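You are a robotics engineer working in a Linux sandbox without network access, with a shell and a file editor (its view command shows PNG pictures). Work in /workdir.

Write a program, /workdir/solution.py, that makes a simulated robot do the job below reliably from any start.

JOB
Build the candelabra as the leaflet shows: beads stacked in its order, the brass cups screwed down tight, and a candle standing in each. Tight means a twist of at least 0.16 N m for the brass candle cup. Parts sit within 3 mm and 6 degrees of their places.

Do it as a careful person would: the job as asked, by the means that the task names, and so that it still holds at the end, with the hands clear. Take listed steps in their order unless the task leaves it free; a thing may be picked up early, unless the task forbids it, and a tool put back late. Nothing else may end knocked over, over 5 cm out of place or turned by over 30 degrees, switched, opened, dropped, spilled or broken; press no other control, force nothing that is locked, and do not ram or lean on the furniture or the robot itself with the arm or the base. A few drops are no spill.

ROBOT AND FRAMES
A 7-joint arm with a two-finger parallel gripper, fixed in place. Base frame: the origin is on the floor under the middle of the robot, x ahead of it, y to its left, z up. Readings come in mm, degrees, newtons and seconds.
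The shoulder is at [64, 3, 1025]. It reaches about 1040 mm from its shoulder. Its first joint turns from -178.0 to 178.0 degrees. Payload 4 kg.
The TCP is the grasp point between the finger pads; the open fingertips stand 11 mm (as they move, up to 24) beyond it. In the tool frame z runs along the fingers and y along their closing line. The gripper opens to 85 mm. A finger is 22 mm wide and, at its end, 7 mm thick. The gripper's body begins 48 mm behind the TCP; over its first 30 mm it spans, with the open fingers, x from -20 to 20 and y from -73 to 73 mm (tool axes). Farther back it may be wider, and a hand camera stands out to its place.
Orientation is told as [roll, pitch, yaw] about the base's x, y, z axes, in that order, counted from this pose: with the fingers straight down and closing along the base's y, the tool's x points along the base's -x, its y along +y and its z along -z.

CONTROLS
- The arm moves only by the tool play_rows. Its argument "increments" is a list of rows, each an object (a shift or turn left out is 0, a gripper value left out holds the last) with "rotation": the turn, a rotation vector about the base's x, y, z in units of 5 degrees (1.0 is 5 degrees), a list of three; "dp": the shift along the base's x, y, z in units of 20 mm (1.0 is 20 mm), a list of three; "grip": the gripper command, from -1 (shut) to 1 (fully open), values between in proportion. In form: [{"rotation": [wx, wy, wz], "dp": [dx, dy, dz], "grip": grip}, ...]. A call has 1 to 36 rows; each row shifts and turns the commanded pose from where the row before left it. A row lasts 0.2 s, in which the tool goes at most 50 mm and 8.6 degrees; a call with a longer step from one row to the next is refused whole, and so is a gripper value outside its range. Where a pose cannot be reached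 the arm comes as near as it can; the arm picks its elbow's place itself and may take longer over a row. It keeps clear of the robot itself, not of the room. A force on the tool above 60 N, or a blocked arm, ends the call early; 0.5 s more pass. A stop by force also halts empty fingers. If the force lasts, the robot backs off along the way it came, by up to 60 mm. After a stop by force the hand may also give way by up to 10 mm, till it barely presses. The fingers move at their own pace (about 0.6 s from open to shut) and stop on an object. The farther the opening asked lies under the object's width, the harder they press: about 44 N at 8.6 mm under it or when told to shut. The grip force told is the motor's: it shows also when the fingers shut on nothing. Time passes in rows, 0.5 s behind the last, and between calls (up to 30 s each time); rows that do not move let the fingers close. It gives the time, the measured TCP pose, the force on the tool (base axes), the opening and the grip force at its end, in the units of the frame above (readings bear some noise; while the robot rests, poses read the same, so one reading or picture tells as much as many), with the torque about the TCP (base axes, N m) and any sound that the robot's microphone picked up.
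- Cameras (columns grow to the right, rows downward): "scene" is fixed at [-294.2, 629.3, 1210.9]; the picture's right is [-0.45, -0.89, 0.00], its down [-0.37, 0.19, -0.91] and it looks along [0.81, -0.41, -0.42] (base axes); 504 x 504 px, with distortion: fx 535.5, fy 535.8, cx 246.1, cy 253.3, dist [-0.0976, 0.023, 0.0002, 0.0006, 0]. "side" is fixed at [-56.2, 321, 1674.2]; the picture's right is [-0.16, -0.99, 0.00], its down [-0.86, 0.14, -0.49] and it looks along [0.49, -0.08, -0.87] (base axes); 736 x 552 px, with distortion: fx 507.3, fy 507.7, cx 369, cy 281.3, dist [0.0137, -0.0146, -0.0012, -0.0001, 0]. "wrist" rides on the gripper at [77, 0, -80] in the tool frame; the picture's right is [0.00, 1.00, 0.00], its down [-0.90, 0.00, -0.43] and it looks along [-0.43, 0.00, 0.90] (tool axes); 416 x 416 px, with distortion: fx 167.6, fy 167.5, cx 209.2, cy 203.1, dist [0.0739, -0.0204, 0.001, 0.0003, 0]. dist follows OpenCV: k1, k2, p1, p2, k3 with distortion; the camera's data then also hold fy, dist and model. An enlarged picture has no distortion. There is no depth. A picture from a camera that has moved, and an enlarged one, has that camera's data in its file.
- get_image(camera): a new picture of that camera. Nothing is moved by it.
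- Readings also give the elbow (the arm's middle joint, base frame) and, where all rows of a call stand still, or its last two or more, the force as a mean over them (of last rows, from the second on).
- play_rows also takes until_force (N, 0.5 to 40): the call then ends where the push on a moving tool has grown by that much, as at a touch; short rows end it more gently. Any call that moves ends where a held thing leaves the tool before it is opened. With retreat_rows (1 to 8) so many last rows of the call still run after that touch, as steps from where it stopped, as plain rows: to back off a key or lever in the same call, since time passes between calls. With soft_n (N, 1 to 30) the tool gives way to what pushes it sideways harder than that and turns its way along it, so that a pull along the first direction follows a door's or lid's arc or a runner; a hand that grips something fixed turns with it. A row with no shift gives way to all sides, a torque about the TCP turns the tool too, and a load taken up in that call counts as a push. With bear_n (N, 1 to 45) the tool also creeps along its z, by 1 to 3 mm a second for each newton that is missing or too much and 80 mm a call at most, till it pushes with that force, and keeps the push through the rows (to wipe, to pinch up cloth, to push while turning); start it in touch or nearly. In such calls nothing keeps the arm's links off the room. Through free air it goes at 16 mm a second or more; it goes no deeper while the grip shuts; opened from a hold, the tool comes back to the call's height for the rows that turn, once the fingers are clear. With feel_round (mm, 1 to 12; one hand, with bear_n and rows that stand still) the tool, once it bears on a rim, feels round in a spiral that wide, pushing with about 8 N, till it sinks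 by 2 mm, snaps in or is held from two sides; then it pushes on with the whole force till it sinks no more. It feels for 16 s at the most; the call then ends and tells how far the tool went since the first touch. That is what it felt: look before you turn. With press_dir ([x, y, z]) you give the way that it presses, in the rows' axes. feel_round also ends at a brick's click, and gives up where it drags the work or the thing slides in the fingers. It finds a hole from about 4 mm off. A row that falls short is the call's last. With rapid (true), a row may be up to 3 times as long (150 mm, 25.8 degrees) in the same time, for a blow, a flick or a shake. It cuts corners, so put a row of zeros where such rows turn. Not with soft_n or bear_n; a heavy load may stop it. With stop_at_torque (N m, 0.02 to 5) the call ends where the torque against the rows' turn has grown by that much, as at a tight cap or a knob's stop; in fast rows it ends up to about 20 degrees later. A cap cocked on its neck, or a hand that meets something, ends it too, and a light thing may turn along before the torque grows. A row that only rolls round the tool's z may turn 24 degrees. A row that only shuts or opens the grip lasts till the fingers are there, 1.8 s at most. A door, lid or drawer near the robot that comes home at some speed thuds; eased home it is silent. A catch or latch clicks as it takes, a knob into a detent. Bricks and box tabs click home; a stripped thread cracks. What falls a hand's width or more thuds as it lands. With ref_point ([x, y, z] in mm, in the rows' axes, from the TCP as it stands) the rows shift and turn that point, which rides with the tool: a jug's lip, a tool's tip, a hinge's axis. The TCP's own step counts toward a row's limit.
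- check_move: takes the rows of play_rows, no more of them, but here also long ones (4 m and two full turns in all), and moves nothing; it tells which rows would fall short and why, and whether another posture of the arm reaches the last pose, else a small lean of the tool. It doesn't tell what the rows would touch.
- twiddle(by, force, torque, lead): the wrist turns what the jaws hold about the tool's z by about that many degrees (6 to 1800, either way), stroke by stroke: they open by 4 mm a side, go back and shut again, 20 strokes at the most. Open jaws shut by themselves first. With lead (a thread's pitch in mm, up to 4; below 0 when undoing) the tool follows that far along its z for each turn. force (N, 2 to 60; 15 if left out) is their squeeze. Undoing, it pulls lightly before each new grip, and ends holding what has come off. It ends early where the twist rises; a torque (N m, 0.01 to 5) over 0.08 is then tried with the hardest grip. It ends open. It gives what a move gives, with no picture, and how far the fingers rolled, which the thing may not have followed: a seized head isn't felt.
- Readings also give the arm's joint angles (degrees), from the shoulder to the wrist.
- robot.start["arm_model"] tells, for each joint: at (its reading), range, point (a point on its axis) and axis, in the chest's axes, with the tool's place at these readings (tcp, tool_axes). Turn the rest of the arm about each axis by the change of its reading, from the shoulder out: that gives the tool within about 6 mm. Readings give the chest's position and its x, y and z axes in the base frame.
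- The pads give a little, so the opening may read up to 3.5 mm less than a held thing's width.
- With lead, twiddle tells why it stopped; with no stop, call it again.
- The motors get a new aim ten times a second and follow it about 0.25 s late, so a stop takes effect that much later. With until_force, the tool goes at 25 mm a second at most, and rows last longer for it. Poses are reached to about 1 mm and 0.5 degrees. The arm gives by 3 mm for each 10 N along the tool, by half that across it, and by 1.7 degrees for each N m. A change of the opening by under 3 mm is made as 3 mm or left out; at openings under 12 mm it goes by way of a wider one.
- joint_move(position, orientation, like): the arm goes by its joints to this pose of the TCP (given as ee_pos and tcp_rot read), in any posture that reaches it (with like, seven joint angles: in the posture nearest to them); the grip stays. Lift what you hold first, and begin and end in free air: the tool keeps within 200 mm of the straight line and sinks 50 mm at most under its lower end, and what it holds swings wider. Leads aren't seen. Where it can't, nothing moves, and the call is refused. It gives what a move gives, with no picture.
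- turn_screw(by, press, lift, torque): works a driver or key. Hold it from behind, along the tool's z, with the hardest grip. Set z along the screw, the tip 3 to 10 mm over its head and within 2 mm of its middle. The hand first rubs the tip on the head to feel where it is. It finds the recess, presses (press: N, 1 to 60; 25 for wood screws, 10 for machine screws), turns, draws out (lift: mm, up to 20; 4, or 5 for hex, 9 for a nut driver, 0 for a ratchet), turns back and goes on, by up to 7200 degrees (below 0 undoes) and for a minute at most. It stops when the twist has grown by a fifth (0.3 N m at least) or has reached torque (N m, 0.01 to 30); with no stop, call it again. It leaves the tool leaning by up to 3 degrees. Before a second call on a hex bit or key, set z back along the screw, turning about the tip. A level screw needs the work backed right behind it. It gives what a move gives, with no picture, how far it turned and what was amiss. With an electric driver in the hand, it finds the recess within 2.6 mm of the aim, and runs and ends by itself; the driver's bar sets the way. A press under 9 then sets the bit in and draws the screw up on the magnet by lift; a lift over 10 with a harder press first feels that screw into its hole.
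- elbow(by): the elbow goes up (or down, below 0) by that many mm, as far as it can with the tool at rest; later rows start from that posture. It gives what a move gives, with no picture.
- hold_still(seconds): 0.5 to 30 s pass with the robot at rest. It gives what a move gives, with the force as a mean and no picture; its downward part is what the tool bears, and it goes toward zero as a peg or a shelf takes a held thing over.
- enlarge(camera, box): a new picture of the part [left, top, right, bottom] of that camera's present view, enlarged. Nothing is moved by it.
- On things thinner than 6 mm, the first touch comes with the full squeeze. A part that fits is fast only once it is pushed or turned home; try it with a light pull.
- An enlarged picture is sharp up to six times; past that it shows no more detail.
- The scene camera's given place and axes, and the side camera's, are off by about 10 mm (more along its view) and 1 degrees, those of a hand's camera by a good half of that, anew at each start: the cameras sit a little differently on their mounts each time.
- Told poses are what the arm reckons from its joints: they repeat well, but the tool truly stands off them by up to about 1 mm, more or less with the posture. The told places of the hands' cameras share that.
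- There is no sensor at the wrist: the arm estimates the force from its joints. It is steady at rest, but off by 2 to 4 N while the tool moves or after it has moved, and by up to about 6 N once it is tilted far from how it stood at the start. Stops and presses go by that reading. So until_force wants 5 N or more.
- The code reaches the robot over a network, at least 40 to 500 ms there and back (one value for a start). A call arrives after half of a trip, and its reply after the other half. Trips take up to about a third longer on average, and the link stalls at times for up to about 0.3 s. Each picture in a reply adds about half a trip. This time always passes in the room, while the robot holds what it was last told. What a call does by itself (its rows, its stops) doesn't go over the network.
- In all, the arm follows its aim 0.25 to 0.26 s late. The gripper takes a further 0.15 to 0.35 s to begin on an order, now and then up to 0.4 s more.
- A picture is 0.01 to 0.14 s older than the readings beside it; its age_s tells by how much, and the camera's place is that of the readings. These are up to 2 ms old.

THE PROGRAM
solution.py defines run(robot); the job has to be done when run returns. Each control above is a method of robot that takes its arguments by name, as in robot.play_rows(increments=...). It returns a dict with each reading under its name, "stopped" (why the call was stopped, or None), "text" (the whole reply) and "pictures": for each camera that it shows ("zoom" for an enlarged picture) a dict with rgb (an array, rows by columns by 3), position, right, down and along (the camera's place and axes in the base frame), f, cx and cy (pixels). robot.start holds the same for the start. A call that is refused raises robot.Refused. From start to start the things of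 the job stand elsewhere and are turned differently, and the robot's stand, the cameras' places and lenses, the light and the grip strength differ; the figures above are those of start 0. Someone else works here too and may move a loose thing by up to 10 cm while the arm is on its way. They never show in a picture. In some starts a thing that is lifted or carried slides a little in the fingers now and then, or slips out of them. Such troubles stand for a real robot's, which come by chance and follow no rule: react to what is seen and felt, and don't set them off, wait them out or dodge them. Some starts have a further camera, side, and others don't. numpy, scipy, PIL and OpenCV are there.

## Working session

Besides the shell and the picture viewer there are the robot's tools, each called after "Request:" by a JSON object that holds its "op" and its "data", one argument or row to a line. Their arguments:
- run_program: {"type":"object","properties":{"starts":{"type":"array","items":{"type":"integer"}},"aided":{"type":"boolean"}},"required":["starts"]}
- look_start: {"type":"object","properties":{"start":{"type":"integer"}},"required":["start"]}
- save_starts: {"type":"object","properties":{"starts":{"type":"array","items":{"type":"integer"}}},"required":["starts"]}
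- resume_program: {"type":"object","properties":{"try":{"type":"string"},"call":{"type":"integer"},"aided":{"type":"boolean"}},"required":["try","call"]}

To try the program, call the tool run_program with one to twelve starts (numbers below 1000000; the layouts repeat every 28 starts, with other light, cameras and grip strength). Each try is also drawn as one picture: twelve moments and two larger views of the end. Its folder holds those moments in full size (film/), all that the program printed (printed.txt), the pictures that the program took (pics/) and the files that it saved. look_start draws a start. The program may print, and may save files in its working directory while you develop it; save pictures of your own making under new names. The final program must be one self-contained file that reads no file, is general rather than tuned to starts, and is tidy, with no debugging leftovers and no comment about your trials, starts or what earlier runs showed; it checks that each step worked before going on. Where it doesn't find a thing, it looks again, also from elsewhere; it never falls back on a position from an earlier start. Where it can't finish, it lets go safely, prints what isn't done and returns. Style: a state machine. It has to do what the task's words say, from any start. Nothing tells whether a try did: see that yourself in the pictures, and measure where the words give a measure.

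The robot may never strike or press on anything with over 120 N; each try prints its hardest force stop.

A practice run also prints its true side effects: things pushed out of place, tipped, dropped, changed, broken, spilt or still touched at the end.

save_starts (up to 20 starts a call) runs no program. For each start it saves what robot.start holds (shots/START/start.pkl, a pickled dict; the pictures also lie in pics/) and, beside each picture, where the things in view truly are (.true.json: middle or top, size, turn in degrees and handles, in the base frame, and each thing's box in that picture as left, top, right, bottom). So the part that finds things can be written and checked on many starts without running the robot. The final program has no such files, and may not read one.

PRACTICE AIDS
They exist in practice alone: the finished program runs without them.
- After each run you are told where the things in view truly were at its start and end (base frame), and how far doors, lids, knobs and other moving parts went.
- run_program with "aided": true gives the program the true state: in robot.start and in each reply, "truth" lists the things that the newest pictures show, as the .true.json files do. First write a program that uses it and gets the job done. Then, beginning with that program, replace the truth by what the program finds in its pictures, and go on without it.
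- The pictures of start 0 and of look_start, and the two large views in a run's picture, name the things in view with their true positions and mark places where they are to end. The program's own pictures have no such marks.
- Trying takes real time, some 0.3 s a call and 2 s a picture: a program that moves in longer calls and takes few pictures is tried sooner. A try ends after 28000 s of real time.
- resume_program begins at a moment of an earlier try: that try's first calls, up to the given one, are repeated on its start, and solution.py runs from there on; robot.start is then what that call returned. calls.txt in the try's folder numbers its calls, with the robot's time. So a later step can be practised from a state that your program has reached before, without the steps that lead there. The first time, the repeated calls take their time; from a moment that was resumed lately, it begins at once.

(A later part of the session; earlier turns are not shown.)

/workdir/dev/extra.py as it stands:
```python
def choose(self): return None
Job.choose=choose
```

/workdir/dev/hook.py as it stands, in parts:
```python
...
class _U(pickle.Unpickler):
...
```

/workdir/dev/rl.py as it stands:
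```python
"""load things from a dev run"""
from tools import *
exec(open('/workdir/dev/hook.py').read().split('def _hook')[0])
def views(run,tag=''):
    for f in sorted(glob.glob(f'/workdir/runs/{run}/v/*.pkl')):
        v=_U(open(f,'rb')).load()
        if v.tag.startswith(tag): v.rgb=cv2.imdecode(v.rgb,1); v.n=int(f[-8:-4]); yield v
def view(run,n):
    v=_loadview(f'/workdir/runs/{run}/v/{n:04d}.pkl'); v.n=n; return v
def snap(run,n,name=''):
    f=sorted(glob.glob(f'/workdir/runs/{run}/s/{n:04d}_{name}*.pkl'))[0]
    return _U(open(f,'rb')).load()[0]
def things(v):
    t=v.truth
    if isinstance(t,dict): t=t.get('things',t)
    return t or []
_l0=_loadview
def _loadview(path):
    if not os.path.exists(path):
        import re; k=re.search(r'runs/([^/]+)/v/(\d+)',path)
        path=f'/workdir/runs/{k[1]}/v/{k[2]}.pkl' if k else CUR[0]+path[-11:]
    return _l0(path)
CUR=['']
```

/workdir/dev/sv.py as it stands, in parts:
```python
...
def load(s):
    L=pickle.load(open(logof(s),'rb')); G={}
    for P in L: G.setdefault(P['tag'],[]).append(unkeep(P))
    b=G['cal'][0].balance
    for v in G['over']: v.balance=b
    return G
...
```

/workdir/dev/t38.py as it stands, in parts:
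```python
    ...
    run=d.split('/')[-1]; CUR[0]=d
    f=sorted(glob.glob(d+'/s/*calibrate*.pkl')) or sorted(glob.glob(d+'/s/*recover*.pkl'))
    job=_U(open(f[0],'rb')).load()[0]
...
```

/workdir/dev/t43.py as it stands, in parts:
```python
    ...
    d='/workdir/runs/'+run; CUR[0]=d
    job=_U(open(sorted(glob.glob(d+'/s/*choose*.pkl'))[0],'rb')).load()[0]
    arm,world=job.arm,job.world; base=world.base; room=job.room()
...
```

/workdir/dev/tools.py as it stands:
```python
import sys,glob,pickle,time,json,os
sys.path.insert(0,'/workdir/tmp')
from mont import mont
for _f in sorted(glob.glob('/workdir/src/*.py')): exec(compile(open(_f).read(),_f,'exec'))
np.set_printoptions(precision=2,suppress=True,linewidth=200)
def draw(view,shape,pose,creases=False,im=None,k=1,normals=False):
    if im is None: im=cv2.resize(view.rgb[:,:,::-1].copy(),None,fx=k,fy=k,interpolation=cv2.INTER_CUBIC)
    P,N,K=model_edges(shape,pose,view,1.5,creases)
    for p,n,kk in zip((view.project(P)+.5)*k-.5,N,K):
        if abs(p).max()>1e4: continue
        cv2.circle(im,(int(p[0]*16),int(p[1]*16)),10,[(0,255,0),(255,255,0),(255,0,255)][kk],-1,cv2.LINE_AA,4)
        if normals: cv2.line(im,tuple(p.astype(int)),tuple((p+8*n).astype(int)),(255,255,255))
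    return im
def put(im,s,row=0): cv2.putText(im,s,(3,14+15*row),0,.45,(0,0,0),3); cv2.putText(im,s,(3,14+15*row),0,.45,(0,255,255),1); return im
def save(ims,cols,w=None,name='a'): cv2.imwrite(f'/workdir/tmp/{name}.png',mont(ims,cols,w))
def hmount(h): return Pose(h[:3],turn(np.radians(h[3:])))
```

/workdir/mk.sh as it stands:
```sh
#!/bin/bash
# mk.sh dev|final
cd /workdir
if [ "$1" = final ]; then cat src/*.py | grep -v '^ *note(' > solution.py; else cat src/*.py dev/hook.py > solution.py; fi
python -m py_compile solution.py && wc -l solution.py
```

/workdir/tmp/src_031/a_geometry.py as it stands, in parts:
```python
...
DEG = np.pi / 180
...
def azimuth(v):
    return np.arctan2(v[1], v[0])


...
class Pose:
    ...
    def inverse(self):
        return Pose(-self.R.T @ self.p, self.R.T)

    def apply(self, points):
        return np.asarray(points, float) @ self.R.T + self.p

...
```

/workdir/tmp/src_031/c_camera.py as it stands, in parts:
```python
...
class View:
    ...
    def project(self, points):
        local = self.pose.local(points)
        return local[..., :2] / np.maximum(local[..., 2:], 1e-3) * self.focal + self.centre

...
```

```bash
cd /workdir; sed -n '/^--- level/,/^--- survey/p' runs/037_start103/log.txt runs/037_start75/log.txt | cut -c1-220; grep -h "\. base\|!!!" runs/037_*/log.txt; sed -n 1,22p runs/037_start104/log.txt | cut -c1-170
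cat > dev/t44.py <<'E'
from rl import *
from rl import _U
ims=[]
for d in sorted(glob.glob('/workdir/runs/'+sys.argv[1])):
    run=d.split('/')[-1]; CUR[0]=d
    job=_U(open(sorted(glob.glob(d+'/s/*choose*.pkl'))[0],'rb')).load()[0]
    j0=_U(open(sorted(glob.glob(d+'/s/*calibrate*.pkl'))[-1],'rb')).load()[0]
    w=job.world
    fm=lambda l: l and np.r_[l.p[:2],azimuth(l.R[:,0])/DEG].round(0)
    print(run,fm(w.mat.inverse()@j0.world.leaflet),fm(w.mat.inverse()@w.leaflet))
    for v in job.overview[3:][:3]:
        im=v.rgb[:,:,::-1].copy()
        c=v.project(w.leaflet.apply(np.array([[-1,-1,0],[1,-1,0],[1,1,0],[-1,1,0]])*[235,165,0]))
        cv2.polylines(im,[c.astype(np.int32)],True,(0,0,255),1)
        ims.append(put(im,run))
save(ims,6,280)
E
cd dev; python t44.py '037_*'
```

```text
--- level None (call 48, t 71.5)
#49 play_rows 23 t=107.3 p=[539.8, 582.5, 935.9] r=[-2.8, 19.4, -122.5] F=[0.2, 1.1, 0.3] M=[-0.23, 0.12, -0.02] w=32.5 g=0.0 q=[56, 55, 25, 43, -30, 67, 21]  
#50 play_rows 10 t=110.1 p=[545.3, 594.1, 901.3] r=[-2.9, 19.5, -122.6] F=[-0.1, -0.2, 0.9] M=[-0.08, -0.02, 0.0] w=32.5 g=0.1 q=[56, 59, 24, 42, -30, 64, 21]  {'until_force': 9.0}
#51 play_rows 1 t=111.6 p=[545.7, 593.3, 901.3] r=[-2.9, 19.4, -122.6] F=[0.9, -1.4, 0.8] M=[0.09, 0.02, 0.0] w=8.1 g=24.6 q=[56, 59, 24, 42, -30, 64, 21] {'mean force': [0.13, -0.9, 0.66]} 
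#52 play_rows 19 t=116.9 p=[507.6, 556.0, 910.4] r=[-0.2, 29.3, -121.7] F=[-0.2, -0.5, -13.0] M=[-0.29, 0.22, -0.1] w=8.1 g=24.9 q=[60, 44, 21, 76, -34, 36, 33]  
#53 play_rows 11 t=119.0 p=[507.3, 555.1, 907.7] r=[-0.3, 29.8, -121.8] F=[0.7, -0.2, -8.6] M=[-0.42, 0.36, 0.15] w=8.1 g=25.2 q=[60, 44, 20, 77, -34, 35, 34] {'stopped': 'stopped in row 7: the force on the tool changed 
#54 play_rows 1 t=121.1 p=[506.9, 555.7, 903.6] r=[-0.1, 29.9, -121.7] F=[0.4, 0.5, 0.6] M=[-0.19, 0.15, 0.01] w=31.6 g=0.2 q=[60, 44, 20, 78, -34, 34, 34] {'mean force': [0.67, 0.37, -0.42]} 
#55 play_rows 2 t=122.2 p=[506.6, 555.3, 941.2] r=[-0.1, 29.9, -121.7] F=[0.5, -0.4, 0.7] M=[-0.13, 0.14, 0.04] w=31.6 g=0.0 q=[61, 42, 22, 75, -32, 39, 31]  
    cpu 0.2
--- survey None (call 55, t 122.2)
--- level None (call 47, t 77.2)
#48 play_rows 21 t=113.0 p=[541.8, 582.5, 935.6] r=[-3.0, 19.4, -122.4] F=[-0.7, -0.4, -1.3] M=[0.0, -0.01, 0.01] w=32.4 g=0.1 q=[55, 56, 23, 43, -28, 67, 21]  
#49 play_rows 10 t=115.9 p=[547.1, 594.3, 900.7] r=[-3.0, 19.4, -122.4] F=[1.1, 0.2, -0.3] M=[-0.13, 0.15, 0.12] w=32.4 g=0.0 q=[55, 59, 22, 42, -28, 64, 21]  {'until_force': 9.0}
#50 play_rows 1 t=117.3 p=[546.9, 594.5, 901.3] r=[-2.9, 19.5, -122.4] F=[0.4, 0.8, 0.1] M=[-0.17, 0.12, 0.07] w=7.9 g=42.8 q=[55, 59, 22, 42, -28, 64, 21] {'mean force': [0.83, 0.44, -0.14]} 
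#51 play_rows 19 t=122.0 p=[509.2, 556.4, 905.3] r=[0.3, 29.6, -120.8] F=[0.9, 1.4, -12.6] M=[-0.04, 0.12, 0.03] w=7.9 g=43.0 q=[59, 44, 20, 77, -33, 35, 34]  
#52 play_rows 11 t=125.3 p=[511.8, 559.0, 904.3] r=[0.2, 30.7, -121.0] F=[0.2, -0.3, -1.6] M=[0.05, 0.03, -0.02] w=7.9 g=42.5 q=[59, 44, 18, 77, -34, 33, 34] {'stopped': 'stopped in row 11: the force on the tool changed 
#53 play_rows 1 t=126.8 p=[511.8, 559.1, 904.5] r=[0.2, 30.7, -121.0] F=[0.0, 0.0, -0.5] M=[0.06, 0.05, 0.0] w=32.4 g=0.1 q=[59, 44, 18, 77, -34, 33, 34] {'mean force': [0.03, -0.13, -0.74]} 
#54 play_rows 2 t=128.1 p=[511.5, 558.9, 941.6] r=[0.2, 30.7, -120.9] F=[-0.8, -1.1, -0.1] M=[0.15, 0.0, 0.08] w=32.4 g=0.0 q=[60, 42, 20, 74, -31, 38, 31]  
    cpu 0.2
--- survey None (call 54, t 128.1)
  . base [532.46 583.32 779.31] [0.14 0.13 0.98] 128.64 mount [-2.4  -0.96  9.77 -0.68  0.35 -0.03]
  . base [510.8  561.54 780.52] [-0. -0.  1.] 137.12 mount [-2.34 -1.06 10.1  -0.68  0.33 -0.03]
  . base [581.85 392.92 780.82] [-0. -0.  1.] -44.98 mount [ 4.13  2.46 -1.64  0.16 -0.76  0.73]
  . base [532.92 583.23 778.94] [0.13 0.13 0.98] 128.65 mount [  0.42 -10.21   5.52  -0.3    0.56   0.49]
  . base [515.35 564.24 780.82] [-0.  0.  1.] 134.37 mount [  0.51 -10.32   5.34  -0.32   0.55   0.5 ]
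  . base [651.49 -32.26 781.25] [-0. -0.  1.] -90.33 mount [-3.1  -1.09 -0.64 -0.6  -0.    0.37]
--- survey None (call 0, t 0)
#1 play_rows 1 t=0.8 p=[323.4, 326.7, 1090.0] r=[0.1, -0.1, 0.0] F=[0.8, -0.3, -4.8] M=[-0.06, 0.01, 0.15] w=85.0 g=0.1 q=[51, 15, 0, 81, 0, 84, 129]  
#2 joint_move 0 t=8.1 p=[380.9, 383.2, 1215.3] r=[0.2, 24.8, -129.9] F=[0.5, -1.8, -2.0] M=[0.25, -0.03, -0.1] w=85.0 g=0.1 q=[52, 8, 2, 72, 0, 75, 0]  {'position': [381.
#3 picture survey 
#4 joint_move 0 t=11.1 p=[557.7, 42.9, 1214.9] r=[-0.2, 24.9, -175.1] F=[0.3, -0.6, -1.9] M=[0.11, 0.03, 0.08] w=85.0 g=0.0 q=[6, 8, 1, 72, -1, 75, 1]  {'position': [558.
#5 picture survey 
#6 joint_move 0 t=14.1 p=[442.9, -321.3, 1214.7] r=[0.0, 25.2, 139.9] F=[0.4, -1.9, 1.1] M=[0.25, 0.14, 0.31] w=85.0 g=0.0 q=[-39, 8, 1, 72, 0, 75, 0]  {'position': [443.
#7 picture survey 
#8 play_rows 18 t=19.3 p=[648.1, 213.2, 1159.1] r=[0.0, 49.7, -135.0] F=[1.0, -4.5, -0.8] M=[0.66, 0.33, 0.43] w=85.0 g=0.0 q=[-17, 19, -32, 86, -27, 38, 50]  
#9 picture survey 
#10 play_rows 5 t=21.1 p=[528.2, 333.7, 1159.1] r=[0.1, 49.7, -135.1] F=[1.0, -4.9, -2.4] M=[0.64, 0.08, 0.61] w=85.0 g=0.2 q=[2, 7, -30, 99, -16, 27, 25]  
#11 picture survey 
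#12 play_rows 5 t=23.0 p=[407.5, 454.2, 1159.5] r=[0.1, 49.7, -135.1] F=[0.8, -3.5, -3.2] M=[0.47, -0.03, 0.37] w=85.0 g=0.0 q=[53, 5, -5, 100, 23, 28, -29]  
#13 picture survey 
#14 play_rows 7 t=25.7 p=[231.3, 588.8, 1035.7] r=[0.2, 22.1, -134.9] F=[0.5, -2.5, -1.9] M=[0.47, -0.16, 0.12] w=85.0 g=0.0 q=[73, 30, -12, 73, 22, 62, -46]  
#15 picture survey 
#16 picture survey 
#17 play_rows 4 t=27.5 p=[272.9, 446.7, 1035.9] r=[-0.2, 22.3, -134.9] F=[1.8, -3.1, -1.5] M=[0.72, 0.25, 0.15] w=85.0 g=0.0 q=[59, 13, -14, 98, 17, 50, -35]  
#18 picture survey 
#19 picture survey 
#20 play_rows 4 t=29.4 p=[415.5, 404.1, 1035.5] r=[-0.1, 22.0, -134.9] F=[0.9, -2.4, -2.3] M=[0.42, 0.04, 0.14] w=85.0 g=0.0 q=[40, 18, -12, 92, 8, 49, -10]  
#21 picture survey Traceback (most recent call last):
  File "/workdir/dev/t44.py", line 6, in <module>
    job=_U(open(sorted(glob.glob(d+'/s/*choose*.pkl'))[0],'rb')).load()[0]
                ~~~~~~~~~~~~~~~~~~~~~~~~~~~~~~~~~~~~~~^^^
IndexError: list index out of range
```

View /workdir/tmp/a.png

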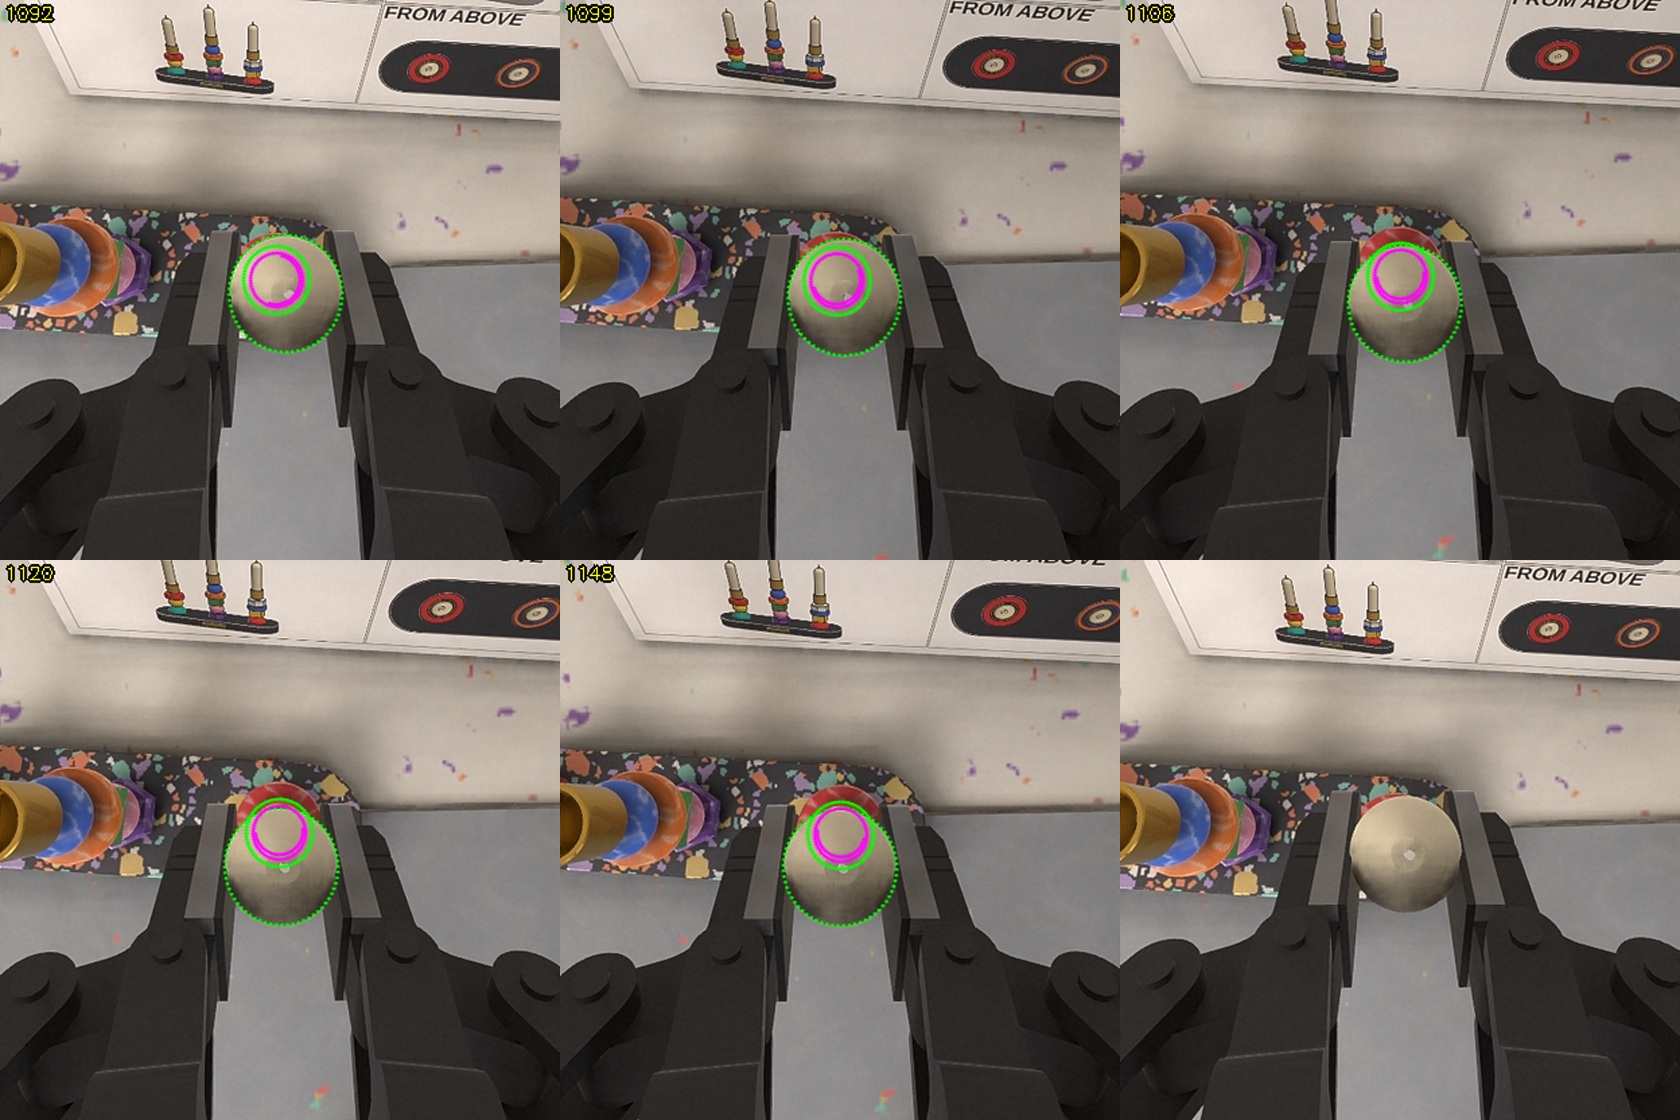

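```bash
cd /workdir; rm dev/extra.py; cat > dev/t44.py <<'E'
from rl import *
from rl import _U
ims=[]
for d in sorted(glob.glob('/workdir/runs/'+sys.argv[1])):
    run=d.split('/')[-1]; CUR[0]=d
    f=sorted(glob.glob(d+'/s/*choose*.pkl'))[:1] or sorted(glob.glob(d+'/s/*calibrate*.pkl'))[-1:]
    job=_U(open(f[0],'rb')).load()[0]
    j0=_U(open(sorted(glob.glob(d+'/s/*calibrate*.pkl'))[-1],'rb')).load()[0]
    w=job.world
    fm=lambda l: l and np.r_[l.p[:2],azimuth(l.R[:,0])/DEG].round(0)
    print(run,fm(w.mat.inverse()@j0.world.leaflet),fm(w.mat.inverse()@w.leaflet))
    for v in job.overview[3:][:3]:
        im=v.rgb[:,:,::-1].copy()
        c=v.project(w.leaflet.apply(np.array([[-1,-1,0],[1,-1,0],[1,1,0],[-1,1,0]])*[235,165,0]))
        cv2.polylines(im,[c.astype(np.int32)],True,(0,0,255),1)
        ims.append(put(im,run))
save(ims,6,280)
E
cd dev; python t44.py '037_*'
```

```text
037_start103 [ 49. 363.  -5.] [ 49. 363.  -5.]
037_start104 [-31. 346. -18.] [-31. 346. -18.]
037_start75 [ 47. 364.  -5.] [ 47. 364.  -5.]
037_start91 [-45. 288.   2.] [-45. 288.   2.]
```

View /workdir/tmp/a.png

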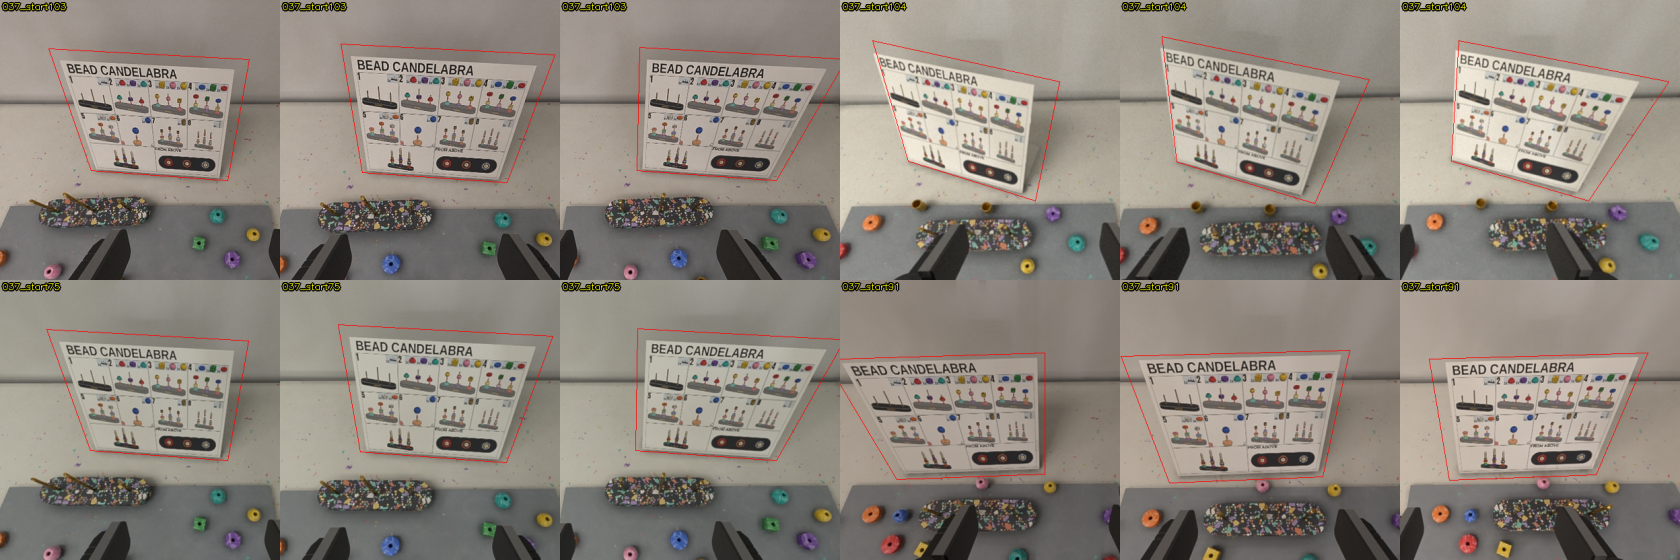

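```bash
cd /workdir; ls dev/extra.py 2>&1; ./mk.sh dev; df -h . | tail -1
```

```text
ls: cannot access 'dev/extra.py': No such file or directory
2290 solution.py
/dev/vda        252G   16G   66G  20% /
```

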